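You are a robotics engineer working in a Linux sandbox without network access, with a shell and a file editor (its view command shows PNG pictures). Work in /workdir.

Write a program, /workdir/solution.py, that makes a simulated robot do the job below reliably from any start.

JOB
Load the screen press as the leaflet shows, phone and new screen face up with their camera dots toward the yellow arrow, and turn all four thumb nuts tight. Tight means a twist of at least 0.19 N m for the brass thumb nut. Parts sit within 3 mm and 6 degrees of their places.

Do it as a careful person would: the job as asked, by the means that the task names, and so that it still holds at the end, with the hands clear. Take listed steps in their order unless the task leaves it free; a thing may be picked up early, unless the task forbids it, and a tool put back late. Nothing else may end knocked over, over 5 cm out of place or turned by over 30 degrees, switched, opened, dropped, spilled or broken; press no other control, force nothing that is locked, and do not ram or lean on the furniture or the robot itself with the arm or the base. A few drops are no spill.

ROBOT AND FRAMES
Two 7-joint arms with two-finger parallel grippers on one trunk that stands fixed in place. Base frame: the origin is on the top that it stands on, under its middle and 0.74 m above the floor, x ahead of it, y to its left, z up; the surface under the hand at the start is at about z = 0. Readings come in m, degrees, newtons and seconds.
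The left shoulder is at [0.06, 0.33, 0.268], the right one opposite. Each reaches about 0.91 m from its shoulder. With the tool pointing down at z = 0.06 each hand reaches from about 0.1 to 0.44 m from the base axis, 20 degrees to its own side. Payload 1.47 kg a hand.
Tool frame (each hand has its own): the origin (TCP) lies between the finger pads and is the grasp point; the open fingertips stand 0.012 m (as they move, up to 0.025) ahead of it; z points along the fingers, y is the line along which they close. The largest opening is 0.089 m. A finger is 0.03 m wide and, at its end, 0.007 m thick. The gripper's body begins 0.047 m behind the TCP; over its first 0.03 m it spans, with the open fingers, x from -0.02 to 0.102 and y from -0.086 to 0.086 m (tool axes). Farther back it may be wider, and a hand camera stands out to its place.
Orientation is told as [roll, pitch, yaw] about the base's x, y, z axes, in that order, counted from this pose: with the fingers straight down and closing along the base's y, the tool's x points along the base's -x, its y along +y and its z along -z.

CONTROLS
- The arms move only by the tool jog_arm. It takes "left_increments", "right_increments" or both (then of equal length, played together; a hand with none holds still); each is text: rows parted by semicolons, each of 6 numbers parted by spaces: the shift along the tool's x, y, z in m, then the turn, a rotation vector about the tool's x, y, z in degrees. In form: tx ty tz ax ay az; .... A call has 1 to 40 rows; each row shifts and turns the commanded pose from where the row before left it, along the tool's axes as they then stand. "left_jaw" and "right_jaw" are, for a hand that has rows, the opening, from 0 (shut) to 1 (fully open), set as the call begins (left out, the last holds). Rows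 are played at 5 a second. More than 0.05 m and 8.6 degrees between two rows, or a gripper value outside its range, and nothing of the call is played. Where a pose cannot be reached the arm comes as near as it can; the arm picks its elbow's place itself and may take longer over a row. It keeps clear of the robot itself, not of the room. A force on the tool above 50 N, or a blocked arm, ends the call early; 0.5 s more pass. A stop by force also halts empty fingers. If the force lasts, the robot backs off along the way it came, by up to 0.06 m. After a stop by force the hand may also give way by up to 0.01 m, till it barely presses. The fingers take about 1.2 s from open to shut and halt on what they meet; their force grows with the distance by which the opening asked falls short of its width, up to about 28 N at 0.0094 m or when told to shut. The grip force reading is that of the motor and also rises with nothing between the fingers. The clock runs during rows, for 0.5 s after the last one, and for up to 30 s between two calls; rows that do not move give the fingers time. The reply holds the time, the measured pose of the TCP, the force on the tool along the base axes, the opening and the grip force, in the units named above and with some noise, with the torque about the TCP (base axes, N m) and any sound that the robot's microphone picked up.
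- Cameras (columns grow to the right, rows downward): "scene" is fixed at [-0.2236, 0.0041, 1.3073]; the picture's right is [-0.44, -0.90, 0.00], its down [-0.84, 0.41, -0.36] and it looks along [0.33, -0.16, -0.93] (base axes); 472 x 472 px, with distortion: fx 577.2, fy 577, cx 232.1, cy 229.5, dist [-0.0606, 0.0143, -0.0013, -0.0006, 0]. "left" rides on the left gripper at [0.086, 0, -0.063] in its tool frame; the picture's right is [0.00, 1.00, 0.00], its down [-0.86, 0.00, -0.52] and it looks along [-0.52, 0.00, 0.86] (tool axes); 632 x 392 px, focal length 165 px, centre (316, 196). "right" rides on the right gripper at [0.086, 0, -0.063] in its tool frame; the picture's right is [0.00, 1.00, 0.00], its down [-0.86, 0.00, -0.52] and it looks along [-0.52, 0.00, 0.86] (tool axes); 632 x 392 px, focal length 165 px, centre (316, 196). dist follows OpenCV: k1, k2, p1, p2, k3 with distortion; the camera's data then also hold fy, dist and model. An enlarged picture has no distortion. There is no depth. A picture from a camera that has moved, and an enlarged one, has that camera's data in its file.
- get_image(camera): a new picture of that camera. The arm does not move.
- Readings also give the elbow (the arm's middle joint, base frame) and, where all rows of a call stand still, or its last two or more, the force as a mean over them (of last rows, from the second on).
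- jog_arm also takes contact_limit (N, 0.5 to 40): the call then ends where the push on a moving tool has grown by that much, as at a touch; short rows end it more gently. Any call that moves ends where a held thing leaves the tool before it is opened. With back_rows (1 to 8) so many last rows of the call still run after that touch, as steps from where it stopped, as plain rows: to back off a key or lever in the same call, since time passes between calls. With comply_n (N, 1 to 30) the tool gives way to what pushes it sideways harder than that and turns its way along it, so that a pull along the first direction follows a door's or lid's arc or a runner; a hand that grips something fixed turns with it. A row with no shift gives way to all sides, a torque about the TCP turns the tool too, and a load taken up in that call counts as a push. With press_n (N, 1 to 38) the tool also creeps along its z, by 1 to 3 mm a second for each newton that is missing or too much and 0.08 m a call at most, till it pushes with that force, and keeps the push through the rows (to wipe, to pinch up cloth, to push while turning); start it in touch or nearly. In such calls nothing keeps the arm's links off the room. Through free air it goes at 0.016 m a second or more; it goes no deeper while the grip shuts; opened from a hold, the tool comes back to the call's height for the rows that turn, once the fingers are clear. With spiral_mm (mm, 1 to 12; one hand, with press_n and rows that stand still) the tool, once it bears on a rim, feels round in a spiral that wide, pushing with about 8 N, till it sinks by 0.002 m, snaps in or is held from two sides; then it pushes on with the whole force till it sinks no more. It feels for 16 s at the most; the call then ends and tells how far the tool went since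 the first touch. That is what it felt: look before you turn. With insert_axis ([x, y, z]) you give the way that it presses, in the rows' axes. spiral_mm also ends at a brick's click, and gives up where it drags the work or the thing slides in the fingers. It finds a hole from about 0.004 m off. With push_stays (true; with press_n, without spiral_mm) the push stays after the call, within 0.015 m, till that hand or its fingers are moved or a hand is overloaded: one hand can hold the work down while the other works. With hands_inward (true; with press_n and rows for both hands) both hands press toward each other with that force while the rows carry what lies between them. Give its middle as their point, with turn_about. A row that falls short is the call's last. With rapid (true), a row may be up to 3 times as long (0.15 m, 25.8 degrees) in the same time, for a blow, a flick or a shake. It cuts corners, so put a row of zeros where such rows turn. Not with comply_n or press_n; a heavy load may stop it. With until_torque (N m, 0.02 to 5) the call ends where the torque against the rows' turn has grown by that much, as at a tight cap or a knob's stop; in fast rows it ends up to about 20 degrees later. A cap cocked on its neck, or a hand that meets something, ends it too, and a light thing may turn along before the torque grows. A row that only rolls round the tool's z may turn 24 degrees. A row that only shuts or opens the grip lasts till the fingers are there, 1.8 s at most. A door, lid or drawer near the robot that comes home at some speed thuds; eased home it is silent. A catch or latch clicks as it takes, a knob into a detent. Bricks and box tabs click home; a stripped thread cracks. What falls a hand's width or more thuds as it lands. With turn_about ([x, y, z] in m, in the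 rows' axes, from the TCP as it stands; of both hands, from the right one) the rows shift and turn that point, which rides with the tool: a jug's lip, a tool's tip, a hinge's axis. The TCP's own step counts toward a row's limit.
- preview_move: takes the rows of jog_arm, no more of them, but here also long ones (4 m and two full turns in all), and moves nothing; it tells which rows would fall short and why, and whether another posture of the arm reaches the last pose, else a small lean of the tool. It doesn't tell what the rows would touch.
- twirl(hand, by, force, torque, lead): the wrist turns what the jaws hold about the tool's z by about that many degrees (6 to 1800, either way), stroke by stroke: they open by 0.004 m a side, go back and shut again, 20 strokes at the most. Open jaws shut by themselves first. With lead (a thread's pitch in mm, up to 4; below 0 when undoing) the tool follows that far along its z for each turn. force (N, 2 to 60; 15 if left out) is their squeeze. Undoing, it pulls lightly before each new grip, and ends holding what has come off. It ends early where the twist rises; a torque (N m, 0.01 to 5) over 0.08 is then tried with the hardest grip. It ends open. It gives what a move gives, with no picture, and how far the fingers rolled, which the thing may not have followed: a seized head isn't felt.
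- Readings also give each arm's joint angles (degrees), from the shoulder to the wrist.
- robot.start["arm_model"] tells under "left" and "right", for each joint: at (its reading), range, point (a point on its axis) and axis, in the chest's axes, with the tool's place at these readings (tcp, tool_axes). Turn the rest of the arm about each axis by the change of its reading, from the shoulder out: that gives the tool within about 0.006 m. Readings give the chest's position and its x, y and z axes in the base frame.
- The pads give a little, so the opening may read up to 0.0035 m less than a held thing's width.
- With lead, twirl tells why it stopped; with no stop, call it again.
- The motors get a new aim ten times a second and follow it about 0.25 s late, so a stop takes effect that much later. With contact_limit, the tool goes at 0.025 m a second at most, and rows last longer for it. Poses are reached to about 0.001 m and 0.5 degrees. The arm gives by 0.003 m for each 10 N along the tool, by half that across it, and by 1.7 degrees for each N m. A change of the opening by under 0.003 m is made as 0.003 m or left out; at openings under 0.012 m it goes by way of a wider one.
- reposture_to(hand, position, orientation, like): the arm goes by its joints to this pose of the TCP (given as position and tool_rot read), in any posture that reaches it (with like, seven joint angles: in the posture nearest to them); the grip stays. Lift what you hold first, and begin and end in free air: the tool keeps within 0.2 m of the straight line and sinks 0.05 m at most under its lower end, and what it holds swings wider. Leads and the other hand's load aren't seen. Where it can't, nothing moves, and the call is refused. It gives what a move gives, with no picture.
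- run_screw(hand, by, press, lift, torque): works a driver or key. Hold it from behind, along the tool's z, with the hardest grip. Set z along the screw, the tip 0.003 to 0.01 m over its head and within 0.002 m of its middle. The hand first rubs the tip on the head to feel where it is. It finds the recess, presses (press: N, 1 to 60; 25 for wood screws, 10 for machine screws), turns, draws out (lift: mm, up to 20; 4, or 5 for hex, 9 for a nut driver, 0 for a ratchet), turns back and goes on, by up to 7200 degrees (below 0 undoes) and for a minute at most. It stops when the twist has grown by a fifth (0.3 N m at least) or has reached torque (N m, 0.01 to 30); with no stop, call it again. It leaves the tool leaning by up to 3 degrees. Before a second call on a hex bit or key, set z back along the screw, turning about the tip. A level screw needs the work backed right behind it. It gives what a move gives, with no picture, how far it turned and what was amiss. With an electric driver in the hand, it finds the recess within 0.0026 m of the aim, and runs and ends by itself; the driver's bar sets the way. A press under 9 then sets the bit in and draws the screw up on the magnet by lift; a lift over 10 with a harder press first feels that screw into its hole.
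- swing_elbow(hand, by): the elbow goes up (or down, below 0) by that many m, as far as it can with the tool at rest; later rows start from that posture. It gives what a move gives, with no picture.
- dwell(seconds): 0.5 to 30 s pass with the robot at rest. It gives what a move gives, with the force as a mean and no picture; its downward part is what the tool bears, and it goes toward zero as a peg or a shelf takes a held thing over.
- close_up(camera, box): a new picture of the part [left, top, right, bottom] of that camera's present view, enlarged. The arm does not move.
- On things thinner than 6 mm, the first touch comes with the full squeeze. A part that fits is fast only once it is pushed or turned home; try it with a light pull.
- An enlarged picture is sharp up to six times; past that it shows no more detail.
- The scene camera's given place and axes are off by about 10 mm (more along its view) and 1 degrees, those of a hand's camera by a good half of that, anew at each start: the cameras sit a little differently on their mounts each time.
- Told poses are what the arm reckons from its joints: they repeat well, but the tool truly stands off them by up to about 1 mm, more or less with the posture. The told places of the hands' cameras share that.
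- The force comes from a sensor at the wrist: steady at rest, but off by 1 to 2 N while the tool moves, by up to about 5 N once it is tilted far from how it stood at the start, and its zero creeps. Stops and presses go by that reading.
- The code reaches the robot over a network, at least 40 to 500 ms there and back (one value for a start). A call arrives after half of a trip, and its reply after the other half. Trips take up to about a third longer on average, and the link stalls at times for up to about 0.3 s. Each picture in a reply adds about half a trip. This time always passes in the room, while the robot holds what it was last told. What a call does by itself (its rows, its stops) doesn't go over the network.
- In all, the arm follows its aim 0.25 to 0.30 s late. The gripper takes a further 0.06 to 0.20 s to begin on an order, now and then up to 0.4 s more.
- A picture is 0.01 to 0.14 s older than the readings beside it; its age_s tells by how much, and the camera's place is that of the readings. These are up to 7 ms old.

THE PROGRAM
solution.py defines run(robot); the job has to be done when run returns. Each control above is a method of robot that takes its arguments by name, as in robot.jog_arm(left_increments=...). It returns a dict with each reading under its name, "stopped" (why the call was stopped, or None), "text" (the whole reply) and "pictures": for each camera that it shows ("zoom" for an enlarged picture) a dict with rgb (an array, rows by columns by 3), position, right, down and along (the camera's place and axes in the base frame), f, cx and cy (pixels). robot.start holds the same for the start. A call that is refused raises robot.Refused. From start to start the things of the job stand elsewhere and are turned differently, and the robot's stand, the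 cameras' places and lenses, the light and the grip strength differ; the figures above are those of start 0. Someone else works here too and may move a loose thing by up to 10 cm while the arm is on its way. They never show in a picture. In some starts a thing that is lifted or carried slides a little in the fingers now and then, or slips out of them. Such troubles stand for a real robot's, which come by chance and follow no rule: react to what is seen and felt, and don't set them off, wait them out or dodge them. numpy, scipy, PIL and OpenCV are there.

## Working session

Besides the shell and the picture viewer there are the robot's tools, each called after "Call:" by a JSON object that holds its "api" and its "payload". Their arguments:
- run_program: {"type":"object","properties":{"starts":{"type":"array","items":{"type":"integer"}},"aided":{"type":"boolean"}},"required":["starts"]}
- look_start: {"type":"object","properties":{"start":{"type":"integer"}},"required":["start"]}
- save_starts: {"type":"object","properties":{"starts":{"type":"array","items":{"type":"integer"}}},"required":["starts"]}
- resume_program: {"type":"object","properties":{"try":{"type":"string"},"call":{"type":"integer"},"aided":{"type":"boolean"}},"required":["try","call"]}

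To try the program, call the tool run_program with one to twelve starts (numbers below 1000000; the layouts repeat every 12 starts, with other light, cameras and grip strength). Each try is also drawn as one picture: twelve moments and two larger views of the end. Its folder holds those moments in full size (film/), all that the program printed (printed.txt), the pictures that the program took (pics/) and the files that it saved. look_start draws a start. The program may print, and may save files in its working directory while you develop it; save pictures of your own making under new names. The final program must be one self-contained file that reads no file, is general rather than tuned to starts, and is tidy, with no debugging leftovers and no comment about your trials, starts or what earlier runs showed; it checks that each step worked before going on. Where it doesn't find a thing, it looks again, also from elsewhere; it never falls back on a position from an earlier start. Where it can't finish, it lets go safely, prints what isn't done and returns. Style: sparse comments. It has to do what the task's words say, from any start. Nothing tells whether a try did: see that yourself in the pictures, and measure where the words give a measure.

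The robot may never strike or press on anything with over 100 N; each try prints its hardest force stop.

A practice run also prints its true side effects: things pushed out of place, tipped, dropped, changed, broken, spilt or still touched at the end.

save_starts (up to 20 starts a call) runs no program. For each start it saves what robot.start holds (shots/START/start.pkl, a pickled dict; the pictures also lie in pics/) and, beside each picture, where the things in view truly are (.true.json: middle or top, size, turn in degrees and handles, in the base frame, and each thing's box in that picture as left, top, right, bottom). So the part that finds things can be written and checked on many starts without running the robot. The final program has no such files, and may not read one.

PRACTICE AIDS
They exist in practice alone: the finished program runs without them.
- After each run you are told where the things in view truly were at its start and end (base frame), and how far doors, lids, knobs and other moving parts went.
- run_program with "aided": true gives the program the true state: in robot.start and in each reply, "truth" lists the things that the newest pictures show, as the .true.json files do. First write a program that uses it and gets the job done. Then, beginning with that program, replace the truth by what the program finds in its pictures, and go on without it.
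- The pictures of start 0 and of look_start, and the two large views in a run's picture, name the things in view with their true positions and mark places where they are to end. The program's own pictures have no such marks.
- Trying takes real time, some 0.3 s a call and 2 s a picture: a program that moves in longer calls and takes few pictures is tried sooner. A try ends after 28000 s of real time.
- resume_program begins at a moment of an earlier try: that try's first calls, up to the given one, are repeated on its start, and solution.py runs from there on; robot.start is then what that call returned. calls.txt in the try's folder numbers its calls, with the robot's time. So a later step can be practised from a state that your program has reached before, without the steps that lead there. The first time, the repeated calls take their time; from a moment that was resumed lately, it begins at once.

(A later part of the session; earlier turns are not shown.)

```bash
        known, views = sum(part.kind is kind for part in self.loose), []
        TAG[0] = 'search'  #DEV
        for side in heading(p - SHOULDER[arm.name]) + np.array([180, 70, -70]):
            for back in .06, .01, .11, -.04:
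                view = self.look_from(arm, np.r_[p[:2], .18] - back * level(side), side, p * [1, 1, 0])
                if view:
                    views += view
                    break
        if views:
            log('  found', [(part.p.round(3), part.R[:, 2].round(2), round(part.match, 2)) for part in  #DEV
            self.note(views, [kind], True)
            ])  #DEV
        return sum(part.kind is kind for part in self.loose) > known

    def search(self, kind):
        """Look over the bench for a missing part, beginning where one was last seen."""
        spots = [np.array([x, y, 0]) for x in (.03, .2, .37) for y in np.arange(-.68, .3, .15)]
        spots.sort(key=lambda p: np.linalg.norm((p - self.last)[:2]))
        if not any(self.look_for(kind, p) for p in [self.last] + spots):
            raise Hopeless('no %s is to be found' % kind.name)

    # -------- planning

    def has_failed(self, arm, pose):
        return any(way.arm is arm and np.linalg.norm(way.p - pose.p) < .012 and angle_of(way.R.T @ pose.R) < width
                   for way, width in self.failed)

    def placings(self, arm, held, target, others, wrists):
        """The ways to bring a held part to a pose, those with most room for the fingers first."""
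        kind, options = held.kind, []
        for angle in range(0, 360, 10 if kind.round else 360 if kind.label else 180):
            R = turn(UP, angle) @ target.R @ held.R.T
            pose = Pose(target.p - R @ held.p, R)
            gap = min(finger_room(pose, kind.width + slack, others) for slack in (0, .005))
            if gap > .0008 and R[2, 2] < -.4:
                options.append((arm.effort(pose) - min(gap, .007) * 1000, len(options), pose))
        for _, _, pose in sorted(options):
            way = not self.has_failed(arm, pose) and arm.approach(pose, kind.width + .005, wrists)
            if way:
                yield way

    def seatings(self, arm, held, place):
        target = place.within(arm.press)
        if place.kind is NUT:
            target.p[2] += THREAD
        others = [part for part in self.fixtures(arm)[1:] if place.kind.round or part.kind.round]
        if abs(held.R[2, 2]) > .97:
            yield from self.placings(arm, held, target, others, arm.usual)

    def grips(self, arm, part, leans, wrists):
        """The ways to grip a part, the better ones first."""
        kind, options = part.kind, []
        others = [other for other in self.loose + self.fixtures(arm) if other is not part]
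        if not kind.round:
            others = [other for other in others if other.kind.round or not other.covers(part)]
        axis = heading(part.R[:, 0 if part.upright else 2])
        for side, lean in itertools.product(range(0, 360, 15) if kind.round and part.upright else (axis, axis + 180), leans):
            pose = grip_pose(part, side, lean)
            gap, slack = max((min(finger_room(pose, kind.width + slack, others), slack / 2), slack) for slack in (.013, .008))
            if gap > (-.002 if part.astray else .0025):
                options.append((abs(lean) / 10 - gap * 1000 + arm.effort(pose), len(options), pose, kind.width + slack))
        for _, _, pose, opening in sorted(options):
            way = not self.has_failed(arm, pose) and arm.approach(pose, opening, wrists)
            if way:
                yield way

    def grip_plans(self, part, place):
        """The ways to grip a part: first those by which it can go straight to its place, or can be stood up."""
        arms = sorted(self.arms, key=lambda arm: np.linalg.norm(part.p - SHOULDER[arm.name]) + .05 * (arm is self.right))
        choices = [(arm, arm.usual) for arm in arms] + [(arms[0], arms[0].unusual)]
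        for leans, (arm, wrists) in itertools.product([(0,), SMALL_LEANS] if part.upright else [(RIGHTING_LEAN,)], choices):
            for way in itertools.islice(self.grips(arm, part, leans, wrists), 8):
                held = part.seen_from(way)
                if any(self.seatings(arm, held, place) if part.upright else self.set_downs(arm, held, True)):
                    yield way
        for arm, wrists in choices + [(arms[1], arms[1].unusual)]:
            yield from self.grips(arm, part, (0,) + SMALL_LEANS[2:] + LARGE_LEANS, wrists)

    def reach(self, ways, what):
        """Go above the first of some ways that the robot can take."""
        for way in itertools.islice(ways, 40):
            arm = way.arm
            arm.other.park()
            if arm.held is None and abs(arm.jaw - way.opening) > .002:
                arm.grip(way.opening)
            try:
                arm.travel(Pose(hover_over(way.p, way.R), way.R), way.q, [way.p + .025 * UP, way.p])
                return way
            except Unreachable:
                self.failed.append((way, 6))
        raise Unreachable('there is no way to ' + what)

    # -------- picking up

    def examine(self, arm, part):
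        """Look at a part from two sides; returns it as now seen, and the views."""
        kind = part.kind
        TAG[0] = 'hover ' + kind.name  #DEV
        views = [arm.eye.look(part.p, zoom_for(kind, False))] + arm.second_sight(part.p, zoom_for(kind, False))
        self.loose.remove(part)
        self.note(views, {place.kind for place in self.todo if place.kind.round or place.kind is kind})
        found = [new for new in self.loose if new.kind is kind and new.covers(part)]
        if part.astray or not found:
            again = refine(part, views, .005, True)
            if again.match > max([.55] + [new.match for new in found]) and looks_right(views[0], again):
                self.loose = [again] + [other for other in self.loose if other not in found]
                found = [again]
        if not found:
            raise Trouble('the %s is not where it was' % kind.name)
        found[0].tries = part.tries
        return found[0], views

    def pick(self, part, place):
        """Take a part up; returns the hand that holds it."""
        kind, seen_by = part.kind, None
        for _ in range(4):
            way = self.reach(self.grip_plans(part, place), 'grip the ' + kind.name)
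            if way.arm is seen_by:
                break
            old = part  #DEV
            (part, views), seen_by = self.examine(way.arm, part), way.arm
            log('  seen', way.arm.name, part.p.round(4), ((part.p - old.p) * 1e3).round(1), round(part.match, 2), len(views))  #DEV
        else:
            raise Trouble('neither hand gets at the %s' % kind.name)
        arm = way.arm
        arm.go(way.p + (part.at(kind.hull)[:, 2].max() + .035 - way.p[2]) * UP, way.R)
        TAG[0] = 'near ' + kind.name  #DEV
        view = arm.eye.look(part.p, zoom_for(kind, True))
        check = fit(part, [view], .004, (.01, .01, .0005, 0, 0, .2))
        seen = fit(part, views + [view], .002, (.003, .003, .0005, 0, 0, .1))
        log('  near', arm.polar(arm.pose)[3:].round(), ((check.p - part.p) * 1e3).round(1), round(check.match, 2), ((seen.p - part.p) * 1e3).round(1), round(seen.match, 2), arm.q.round())  #DEV
        if check.match < .45 or np.linalg.norm((check.p - part.p)[:2]) > .003:
            raise Trouble('the %s has moved' % kind.name)
        R = way.R if kind.round and part.upright else seen.R @ part.R.T @ way.R
        self.take(way, seen, seen.p + R @ way.R.T @ (way.p - part.p), R)
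        self.loose.remove(part)
        self.origin = self.origin if seen.astray else seen
        TAG[0] = 'gripped ' + kind.name  #DEV
        arm.first_sight = arm.sight_held()
        arm.rise()
        return arm

    def take(self, way, part, p, R):
        """Go down round a part and close the fingers on it."""
        arm, kind = way.arm, part.kind
        arm.settle(np.r_[p[:2], arm.p[2]], R, .0004)
        growth = (tip_depth(kind.width) - tip_depth(arm.opening)) * -R[2, 2]
        on_ground = kind.height < .006 and part.foot < TRAY + .002
        if arm.feel_down(p - (growth + .003) * on_ground * UP, R, 4):
            higher = arm.p + (growth + .0004) * UP
            log('   touched', ((higher - p) * 1e3).round(1))  #DEV
            if higher[2] - p[2] > max(.002, kind.height - BITE.get(kind, .001) - .0035) or not part.upright and higher[2] - p[2] > .002:
                self.failed += [(way, 25), (way._replace(R=way.R @ turn(UP, 180)), 25 * kind.round)]
                raise Trouble('the fingers meet something beside the %s' % kind.name)
            p = np.r_[p[:2], higher[2]]
        arm.settle(p, R)
        held = part.seen_from(arm)
        arm.grip(kind.width - (.0065 if kind.height < .005 else .0095))
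        if not -.0036 < arm.opening - kind.width < .0018:
            log('   opening', arm.opening)  #DEV
            arm.grip(way.opening)
            self.failed.append((way, 10 * kind.round))
            raise Trouble('the fingers do not close on the %s' % kind.name)
        if not (kind.round and part.upright):
            axis = held.R[:, 0 if part.upright else 2]
            held.R = Rotation.align_vectors(axis * [1, 0, 1], axis)[0].as_matrix() @ held.R
        held.p[1] = 0
        arm.hold(held)

    # -------- setting down

    def free_spots(self, arm, radius):
        """Patches of bare bench, those near the press first."""
        spots = np.array([[x, y, 0] for x in np.arange(.18, .42, .02) for y in np.arange(-.64, .24, .02)])
        gaps = [part.distance(spots) for part in self.loose + [arm.press]] + [self.room.leaflet_distance(spots) - .01]
        gaps += [np.linalg.norm(spots - base * [1, 1, 0], axis=1) - .16 for base in SHOULDER.values()]
        for spot in sorted(spots[np.min(gaps, 0) > radius + .01], key=lambda spot: np.linalg.norm(spot - arm.press.p)):
            patch = spot + np.r_[circle(radius * .4), circle(radius)]
            tones = [view.sample(view.pixel(patch)) for view in self.overview if view.sees(patch).all()]
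            if any(np.linalg.norm(some[:, 1:], axis=1).max() < .18 for some in tones):
                yield spot

    def set_downs(self, arm, held, upright):
        """The ways to stand or lay a held part on the bench, or to put a flat one back where it lay."""
        kind, others = held.kind, self.loose + self.fixtures(arm)
        spots = itertools.islice(self.free_spots(arm, max(.03, kind.length / 2 + .005)), 0, 90, 6)
        targets = [Part(kind, spot + kind.height / 2 * UP) if upright else lying(kind, spot, 0) for spot in spots]
        if not kind.round and self.origin and self.origin.kind is kind:
            targets.insert(0, self.origin)
        for target, wrists in itertools.product(targets, (arm.usual, arm.unusual)):
            yield from itertools.islice(self.placings(arm, held, target, others, wrists), 3)

    def set_aside(self, arm):
        """Put the held part down, to be gripped anew."""
        kind = arm.held.kind
        ways = itertools.chain(self.set_downs(arm, arm.held, True), self.set_downs(arm, arm.held, False) if kind.round else [])
        way = self.reach(ways, 'set the %s down' % kind.name)
        arm.go(way.p + .014 * UP, way.R)
        arm.feel_down(way.p - .004 * UP, way.R, 2)
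        log('  aside', arm.held.within(way).p.round(3), ((arm.p - way.p) * 1e3).round(1))  #DEV
        part = arm.held.within(way)
        part.match = 1.
        self.loose.append(part)
        arm.release(kind.width + .008)

    def seat(self, arm, place):
        """Bring the held part home and let go of it."""
        kind = place.kind
        for attempt in range(5):
            way = self.reach(self.seatings(arm, arm.held, place), 'seat the ' + kind.name)
            TAG[0] = 'carried ' + kind.name  #DEV
            slid, moved = arm.has_slid(), attempt == 3 or not self.press_stands(arm)
            if moved:
                self.find_press_again(arm)
            if slid or moved:
                way = self.reach(self.seatings(arm, arm.held, place), 'seat the ' + kind.name)
            p, R = way.p + .0012 * bool(attempt) * level(90 * attempt), way.R
            entry = max(GUIDE_TOPS.get(kind, BED + .021) - arm.held.within(way).foot, 0) + .008 + .004 * slid
            arm.go(p + (entry + .003) * UP, R)
            arm.settle(p + entry * UP, R, .0004)
            if self.lower(arm, p, R, .003 + .0007 * attempt + .002 * slid):
                log('  seated', round(heading(R[:, 0])), arm.q.round())  #DEV
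                return arm.release(way.opening)
            arm.rise()
        raise Trouble('the %s does not go in' % kind.name)

    def lower(self, arm, p, R, allowance):
        """Lower a held part, feeling for its way in; tells whether it got home."""
        kind, aim = arm.held.kind, p - .004 * UP
        arm.rest()
        idle = arm.force
        for _ in range(4):
            met = arm.feel_down(aim, R)
            arm.rest()
            push = (arm.force - idle) * [1, 1, 0]
            log('   lower', met, ((arm.p - p) * 1e3).round(1), (arm.force - idle).round(1))  #DEV
            if not arm.grips_still():
                raise Trouble('the %s has slipped out' % kind.name)
            if not met:
                return False
            if kind not in SHEETS and arm.p[2] - p[2] > .0005:
                arm.jog([np.zeros(6)] * 2, press_n=8, spiral_mm=5, insert_axis=(-arm.R[2]).tolist())
                log('   spiral', ((arm.p - p) * 1e3).round(1), arm.force.round(1), str(arm.reply['stopped'])[30:60])  #DEV
                return arm.p[2] - p[2] < allowance
            if arm.p[2] - p[2] < allowance:
                return True
            if np.linalg.norm(push) < .6:
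                return False
            aim[:2] = arm.p[:2] + .0008 * unit(push)[:2]
            arm.move(np.r_[aim[:2], arm.p[2] + .001], R)
        return False

    def sits(self, arm, place, lift=0.):
        """Whether the camera shows a part in its place, or `lift` above it."""
        kind, target = place.kind, place.within(arm.press)
        target.p[2] += lift
        TAG[0] = 'check ' + kind.name  #DEV
        views = [arm.eye.look(target.p, zoom_for(kind, False))]
        for more in False, True:
            views += arm.second_sight(target.p, zoom_for(kind, False)) if more else []
            seen = fit(target, views, .004, (.003, .003, .0005 + .002 * more, 0, 0, .05))
            log('  check', ((seen.p - target.p) * 1e3).round(1), round(angle_of(seen.R @ target.R.T), 1), round(seen.match, 2), looks_right(views[-1], seen), 't', arm.reply['t'])  #DEV
            if seen.match > .35 and is_near(seen, target) and any(looks_right(view, seen) for view in views):
                return True
        return False

    # -------- tightening

    def turnings(self, nut):
        """The ways to put the fingers round a nut on its stud, those that leave room for long strokes first."""
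        for arm in sorted(self.arms, key=lambda arm: np.linalg.norm(arm.p - arm.press.p)):
            p = nut.within(arm.press).p + (.0055 - NUT.height / 2 + tip_depth(NUT.width)) * UP
            ways = [arm.approach(Pose(p, tool_axes(-side)), NUT.width + .011, arm.usual[:1]) for side in range(0, 360, 10)]
            strokes = []
            for k, way in enumerate(ways):
                ahead = [ways[(k + n) % 36] for n in range(22)]
                room = len(list(itertools.takewhile(lambda pair: all(pair) and abs(pair[0].q[6] - pair[1].q[6]) < 30,
                                                    zip(ahead, ahead[1:]))))
                if room > 8:
                    strokes.append((arm.effort(Pose(p, way.R)) - room, k))
            yield from (ways[k] for _, k in sorted(strokes)[:4])

    def tighten(self, nut):
        """Turn a nut down till its twist is reached."""
        way = self.reach(self.turnings(nut), 'turn a thumb nut')
        arm, tight = way.arm, False
        if not self.press_stands(arm):
            self.find_press_again(arm)
            way = self.reach(self.turnings(nut), 'turn a thumb nut')
            arm = way.arm
        arm.go(way.p + .018 * UP, way.R)
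        if arm.feel_down(way.p, way.R, 4):
            raise Trouble('the fingers do not get round a thumb nut')
        for _ in range(8):
            arm.settle(way.p, way.R, .0004)
            reply = arm.read(self.robot.twirl(hand=arm.name, by=1080, force=15, torque=TWIST, lead=1.))
            log('   twirl', round(heading(way.R[:, 0])), ((arm.p - way.p) * 1e3).round(1), arm.q.round(), [line for line in reply['text'].split('\n') if line.startswith(('fingers', 'strokes', 'stopped'))], reply['t'])  #DEV
            arm.grip(way.opening)
            tight = 'torque asked' in reply['text']
            if tight or 'on nothing' in reply['text']:
                break
            arm.roll(30 - (heading(way.R[:, 0]) - heading(arm.R[:, 0]) + 30) % 360)
        arm.rise()
        if not tight:
            raise Trouble('a thumb nut does not get tight')

    # -------- the course of the work

    def recover(self):
        """After a trouble, get both hands free and up."""
        for arm in self.arms:
            lost = None
            if arm.held:
                arm.rest()
                if not arm.grips_still():
                    log('LOST', arm.held.kind.name, arm.p)  #DEV
                    lost, self.last = arm.held.kind, arm.p
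                    arm.hold(None)
            arm.rise()
            if arm.held:
                self.set_aside(arm)
            if lost:
                self.look_for(lost, self.last)

    def persist(self, step, *arguments):
        """Try a step till it has worked."""
        for _ in range(14):
            try:
                self.recover()
                if step(*arguments):
                    return
            except Trouble as trouble:
                log('TROUBLE', trouble)  #DEV
                self.trouble = trouble
        raise Hopeless(self.trouble)

    def fit_part(self, place):
        """Fetch a part for a place; tells whether it is there now."""
        kind = place.kind
        if not any(part.kind is kind and part.tries < 6 for part in self.loose):
            self.loose = [part for part in self.loose if part.kind is not kind]
            self.failed = []
            self.search(kind)
        parts = [part for part in self.loose if part.kind is kind]
        for part in parts:
            if is_near(part, place.within(self.right.press)):
                self.loose.remove(part)
                return True
        part = min(parts, key=lambda part: part.tries // 3 + (part.match < .62) - part.astray / 2 + part.p[1] / 10)
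        self.last, part.tries = part.p, part.tries + 1
        log(kind.name, part.p.round(3), round(part.match, 2), 'call', CALLS[0])  #DEV
        arm = self.pick(part, place)
        if not any(self.seatings(arm, arm.held, place)):
            return self.set_aside(arm)
        self.seat(arm, place)
        self.last = place.within(arm.press).p
        if not self.sits(arm, place, THREAD * (kind is NUT)):
            self.look_for(kind, self.last)
            raise Trouble('the %s does not stay in its place' % kind.name)
        return True

    def secure(self, nut):
        self.tighten(nut)
        arm = min(self.arms, key=lambda arm: np.linalg.norm(arm.p - arm.press.p))
        if not self.sits(arm, nut):
            raise Trouble('a thumb nut stops short of its bar')
        return True

    def work(self):
        while self.todo:
            snapshot(self)  #DEV
            place = self.todo[0]
            if place.kind is TOKEN:
                for nut in self.fitted[-4:]:
                    self.persist(self.secure, nut)
            self.persist(self.fit_part, place)
            if place.kind is NUT:
                self.persist(self.secure, place)
            self.fitted.append(self.todo.pop(0))


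def run(robot):
    robot = Counted(robot)  #DEV
    job = Job(robot)
    try:
        restore(job) or \
        job.survey()
        job.work()
        for arm in job.arms:
            arm.park()
    except (Trouble, Hopeless) as trouble:
        print('Not done:', trouble)
    finally:  #DEV
        dump()  #DEV
E
sed -i 's/        restore(job) or \\$/        if not restore(job):  #DEV/; s/^        job.survey()$/            job.survey()  #DEDENT/' src/e_job.py
cat > build.sh <<'E'
#!/bin/bash
cd /workdir
if [ "$1" = final ]; then cat src/[a-z]_*.py | grep -v '#DEV' | sed -E 's/^    (.*)  #DEDENT$/\1/' > solution.py
else cat src/[a-z]_*.py src/dev.py $1 > solution.py; fi
python -m py_compile solution.py && wc -l solution.py
E
cat > /tmp/e.py <<'E'
exec(open('dev/ed.py').read())
sub(A,"import functools","import contextlib\nimport functools")
sub(A,"def heading(v):",'''def angle_of(R):
    return math.degrees(Rotation.from_matrix(R).magnitude())


def heading(v):''')
sub(A,'''            askew = np.degrees(Rotation.from_matrix(self.R.T @ R).magnitude())
            if np.linalg.norm(self.p - p) < within and askew < .25:''','''            if np.linalg.norm(self.p - p) < within and angle_of(self.R.T @ R) < .25:''')
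between(A,'''        """Distance of points from the room, the trunk and the other arm."""''',"        other = (np",'''        """Distance of points from the room, the trunk and the other arm, which waits at its home."""
        balls = self.other.parked
''')
sub(A,"        self.read(robot.start)\n","        self.parked = forward(name, self.home_posture(PLAIN if name == 'left' else FOLDED))[2][0]\n        self.read(robot.start)\n")
sub(C,"        self.match = 0.\n","        self.match, self.tries = 0., 0\n")
sub(C,'''        return self.R[2, 2] > .9
''','''        return self.R[2, 2] > .7

    @property
    def astray(self):
        """Whether it lies otherwise than parts are laid out."""
        rests = (self.kind.rest,) if self.kind.rest else (0, TRAY)
        return self.R[2, 2] < .999 or min(abs(self.foot - rest) for rest in rests) > .0022
''')
sub(C,'''

def outline(view''','''
    def clashes(self, other):
        """Whether the two cannot both be there, since neither lies on top of the other."""
        if self.kind is not other.kind and (self.astray or other.astray):
            tall = [part for part in (self, other) if part.kind in (PEG, STUD, SLEEVE) and part.upright]
            if len(tall) == 1 and self.kind.round != other.kind.round and PRESS not in (self.kind, other.kind):
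                return False
            low, high = sorted((self, other), key=lambda part: part.p[2])
            if low.distance(high.p) > .4 * min(high.kind.height, high.kind.width) - .001:
                return False
        return self.covers(other)


def is_near(part, target):
    """Whether a part sits well within the bounds of its place."""
    turned = min(angle_of(part.R @ turn(UP, a) @ target.R.T) for a in (0, 180 * (not part.kind.label)))
    return np.linalg.norm(part.p - target.p) < .0025 and (part.upright if part.kind.round else turned < 3.5)


def outline(view''')
sub(C,"        light = cv2.GaussianBlur(view.sample(view.pixel(P))[..., 0], (0, 0), 1.2 / step ** .5)\n        return light\n","        return cv2.GaussianBlur(view.sample(view.pixel(P))[..., 0], (0, 0), 1.2 / step ** .5)\n")
sub(C,"max(.55, scores.max() - .01)","max(.68, scores.max() - .01)")
between(D,"def guesses(","def in_sight",'''def guesses(view, kinds, astray):
    """Rough poses of parts; with `astray`, also of round ones on their sides and of flat ones at any height."""
    for kind in kinds:
        if kind.hue is not None:
            for p, length, width, angle in blobs(view, kind.hue, kind.rest + kind.height / 2):
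                if .5 * kind.length < length < 1.4 * kind.length + 1.5 * kind.height and width > .35 * kind.width:
                    yield standing(kind, p, angle)
                    if astray and kind in (PEG, NUT):
                        p = view.point(view.pixel(p), kind.width / 2)
                        yield from (lying(kind, p, angle + a) for a in ((0, 180) if kind is PEG else (90, 270)))
    if SLEEVE in kinds:
        yield from (standing(SLEEVE, p) for p in Plan(view, SLEEVE.height, .0012).washers(.007, .0035))
        if astray:
            yield from (lying(SLEEVE, *at) for at in Plan(view, .007, .0015).rectangles(.026, .014, True, 15, .5))
    sheets = [kind for kind in kinds if kind in (PHONE, SCREEN, PLATE)]
    for z in ((.006, .02, .04) if astray else (.018,)) if sheets else ():
        for p, angle in Plan(view, z, .002).rectangles(.124, .058, False, 3, .4 if astray else .5):
            for kind, a in itertools.product(sheets, (0, 180)):
                if kind.label or not a:
                    yield Part(kind, p - kind.height / 2 * UP, turn(UP, angle + a)) if astray else standing(kind, p, angle + a)


def refine(part, views, reach=.003, astray=False):
    """The part fitted to several views at once, on whichever support suits them best."""
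    kind = part.kind

    def on(foot):
        return Part(kind, views[0].point(views[0].pixel(part.p), part.p[2] + foot - part.foot), part.R)

    feet = (0, TRAY, RISER) if astray else (kind.rest,) if kind.rest else (0, TRAY)
    best = max((fit(on(foot), views, reach, (.004, .004, .0005, 0, 0, .1)) for foot in feet), key=lambda p: p.match)
    if astray:
        tilt = 0 if kind.round and kind is not TOKEN else .15
        free = [fit(on(foot), views, .008 if tilt else reach, (.008, .008, .008, tilt, tilt, .1))
                for foot in [part.foot, *np.arange(.004, .06, .008)]]
        free = fit(max(free, key=lambda p: p.match), views, .003, (.004, .004, .004, tilt, tilt, .1))
        if free.match > best.match + .04 and free.foot > -.002:
            return free
    return best


''')
between(D,"def recognise(","def find_leaflet",'''def recognise(views, room, kinds, known, astray=False):
    """The parts of these kinds that the views show, beside the known ones."""
    rough = []
    for view in views:
        for guess in guesses(view, kinds, astray):
            if in_sight(view, guess, room, known[astray:5 if astray else None]) and (guess.kind.hue is not None or looks_right(view, guess)):
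                part = refine(guess, [view], .004, True) if astray else fit(guess, [view], .004, (.006, .006, .002, 0, 0, .2))
                if part.match > .5 and looks_right(view, part):
                    rough.append((part, view))
    fine = []
    for part, view in sorted(rough, key=lambda pair: -pair[0].match):
        if not any(other.kind is part.kind and np.linalg.norm(other.p - part.p) < .003
                   and other.R[:, 2] @ part.R[:, 2] > .9 for other in fine):
            others = [v for v in views if v is not view and in_sight(v, part, room, known)]
            others.sort(key=lambda v: np.linalg.norm(v.p - part.p))
            fits = [refine(part, [view, other], .004, astray) for other in others[:2]] or [refine(part, [view], .003, astray)]
            fine.append(max(fits, key=lambda p: p.match))
    chosen = []
    for part in sorted(fine, key=lambda p: p.kind.round + .3 * (p.kind is PLATE) - p.match):
        spare = part.kind.round or sum(other.kind is part.kind for other in chosen) < part.kind.count
        if spare and part.match > .5 and not any(part.clashes(other) for other in chosen + known):
            chosen.append(part)
    return chosen


''')
sub(D,"known[astray:5 if astray else None]","[] if astray else known")
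sub('src/dev.py',"press=pack(a.press), jaw=a.jaw,","press=pack(a.press), jaw=a.jaw, marks=a.marks.patches,")
sub('src/dev.py',"vars(a.eye).update(d['eye'])","vars(a.eye).update(d['eye']); a.marks = Marks.__new__(Marks); a.marks.patches = d['marks']")
sub(J,"np.array([.3, -.5, 0]), None\n","np.array([.3, -.5, 0]), None\n        self.trouble = 'no headway'\n")
E
python /tmp/e.py; ./build.sh; cat dev/t22.py; cat > /tmp/t.py <<'E'
exec(open('dev/data.py').read())
PL=list(places()); st={}
for s in 36,37,39,43,45,47:
    V,E=load(f'030_start{s}',True); P=presses(f'030_start{s}')
    C=[v for v in V if v.tag.startswith('check')]
    for n,v in enumerate(C):
        for m,pl in enumerate(PL):
            if m==n or (m>n and m<n+4 and (pl.kind is PL[n].kind or m==n+1)):
                t=pl.within(P[v.arm])
                if v.sees(t.at(t.kind.hull)).mean()<.7: continue
                f=fit(t,[v],.004,(.003,.003,.0005,0,0,.05))
                st.setdefault((pl.kind.name,m==n),[]).append((f.match,is_near(f,t),looks_right(v,f)))
for k,a in sorted(st.items()):
    a=np.array(a,float); print(k,len(a),np.percentile(a[:,0],[0,10,50,90,100]).round(2),'near',a[:,1].mean().round(2),'looks',a[:,2].mean().round(2),'pass',((a[:,0]>.35)*a[:,1]*a[:,2]).mean().round(2))
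E
python /tmp/t.py
```

```text
1679 solution.py
exec(open('dev/data.py').read())
LF=pickle.load(open('dev/leaf.pkl','rb'))
def park(self):
    p = np.array([.32, .37, .17] if self.name == 'left' else [.27, -.55, .16])
    setq(self,[q for side in range(0, 360, 45) for q in self.postures(p, tool_axes(side), (0, -150, 150))][0])
for s in map(int,sys.argv[1:]):
    J=Job(Fake(s%12)); J.room.leaflet=LF[s]
    for a in J.arms[::-1]: a.press=Part(PRESS,[.232,-.172,.016]); park(a)
    J.loose=[true_part(t) for t in pickle.load(open(glob.glob(f'runs/01[23]_start{s}')[0]+'/things.pkl','rb')) if t['name'].split()[-1] in BY]
    for p in J.loose:
        if p.kind.label and p.R[0,0]<0: p.R=p.R@turn(UP,180)
    out=[];t0=time.time()
    for place in list(J.todo):
        c=sorted([p for p in J.loose if p.kind is place.kind],key=lambda p:p.p[1])
        if c:
            try:
                way,direct=J.plan_grip(c[0],place); lean=-math.degrees(math.asin(way.R[2,0]))
                if not direct or abs(lean)>1 or min(abs(wrap(way.arm.swivel(way.postures[0])-u)) for u in way.arm.usual)>3: out.append((place.kind.name,c[0].p.round(3).tolist(),way.arm.name,direct,round(lean),round(way.arm.swivel(way.postures[0]))))
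            except Trouble as e: out.append((str(e),c[0].p.round(3).tolist()))
            J.loose.remove(c[0])
        J.fitted.append(place)
    print(s,'%.1fs'%(time.time()-t0),out,flush=True)
('bed mat', False) 3 [0.07 0.07 0.07 0.17 0.19] near 1.0 looks 0.0 pass 0.0
('bed mat', True) 6 [0.85 0.85 0.87 0.88 0.89] near 1.0 looks 1.0 pass 1.0
('cross bar', False) 8 [0.04 0.05 0.06 0.08 0.08] near 0.38 looks 0.0 pass 0.0
('cross bar', True) 12 [0.6  0.64 0.69 0.73 0.75] near 1.0 looks 1.0 pass 1.0
('cushion pad', False) 6 [0.08 0.09 0.14 0.16 0.17] near 1.0 looks 0.0 pass 0.0
('cushion pad', True) 6 [0.73 0.74 0.77 0.82 0.86] near 1.0 looks 1.0 pass 1.0
('job token', False) 1 [0. 0. 0. 0. 0.] near 1.0 looks 0.0 pass 0.0
('job token', True) 5 [0.68 0.69 0.87 0.9  0.9 ] near 1.0 looks 1.0 pass 1.0
('new screen', False) 6 [0.86 0.86 0.88 0.89 0.89] near 1.0 looks 0.0 pass 0.0
('new screen', True) 6 [0.86 0.86 0.87 0.91 0.91] near 1.0 looks 1.0 pass 1.0
('phone', False) 6 [0.23 0.29 0.38 0.43 0.47] near 1.0 looks 0.0 pass 0.0
('phone', True) 6 [0.88 0.89 0.9  0.94 0.95] near 1.0 looks 1.0 pass 1.0
('pressure plate', False) 6 [0.49 0.51 0.67 0.73 0.74] near 0.67 looks 0.0 pass 0.0
('pressure plate', True) 6 [0.81 0.86 0.93 0.95 0.95] near 1.0 looks 1.0 pass 1.0
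('red peg', False) 19 [0.14 0.19 0.22 0.33 0.56] near 0.47 looks 0.0 pass 0.0
('red peg', True) 24 [0.51 0.55 0.62 0.71 0.73] near 1.0 looks 1.0 pass 1.0
('thumb nut', False) 21 [0.09 0.12 0.23 0.3  0.42] near 0.48 looks 0.0 pass 0.0
('thumb nut', True) 22 [0.37 0.39 0.47 0.56 0.69] near 0.95 looks 1.0 pass 0.95
('white sleeve', False) 25 [0.06 0.19 0.29 0.37 0.42] near 1.0 looks 1.0 pass 0.16
('white sleeve', True) 24 [0.65 0.68 0.73 0.78 0.8 ] near 1.0 looks 1.0 pass 1.0
```

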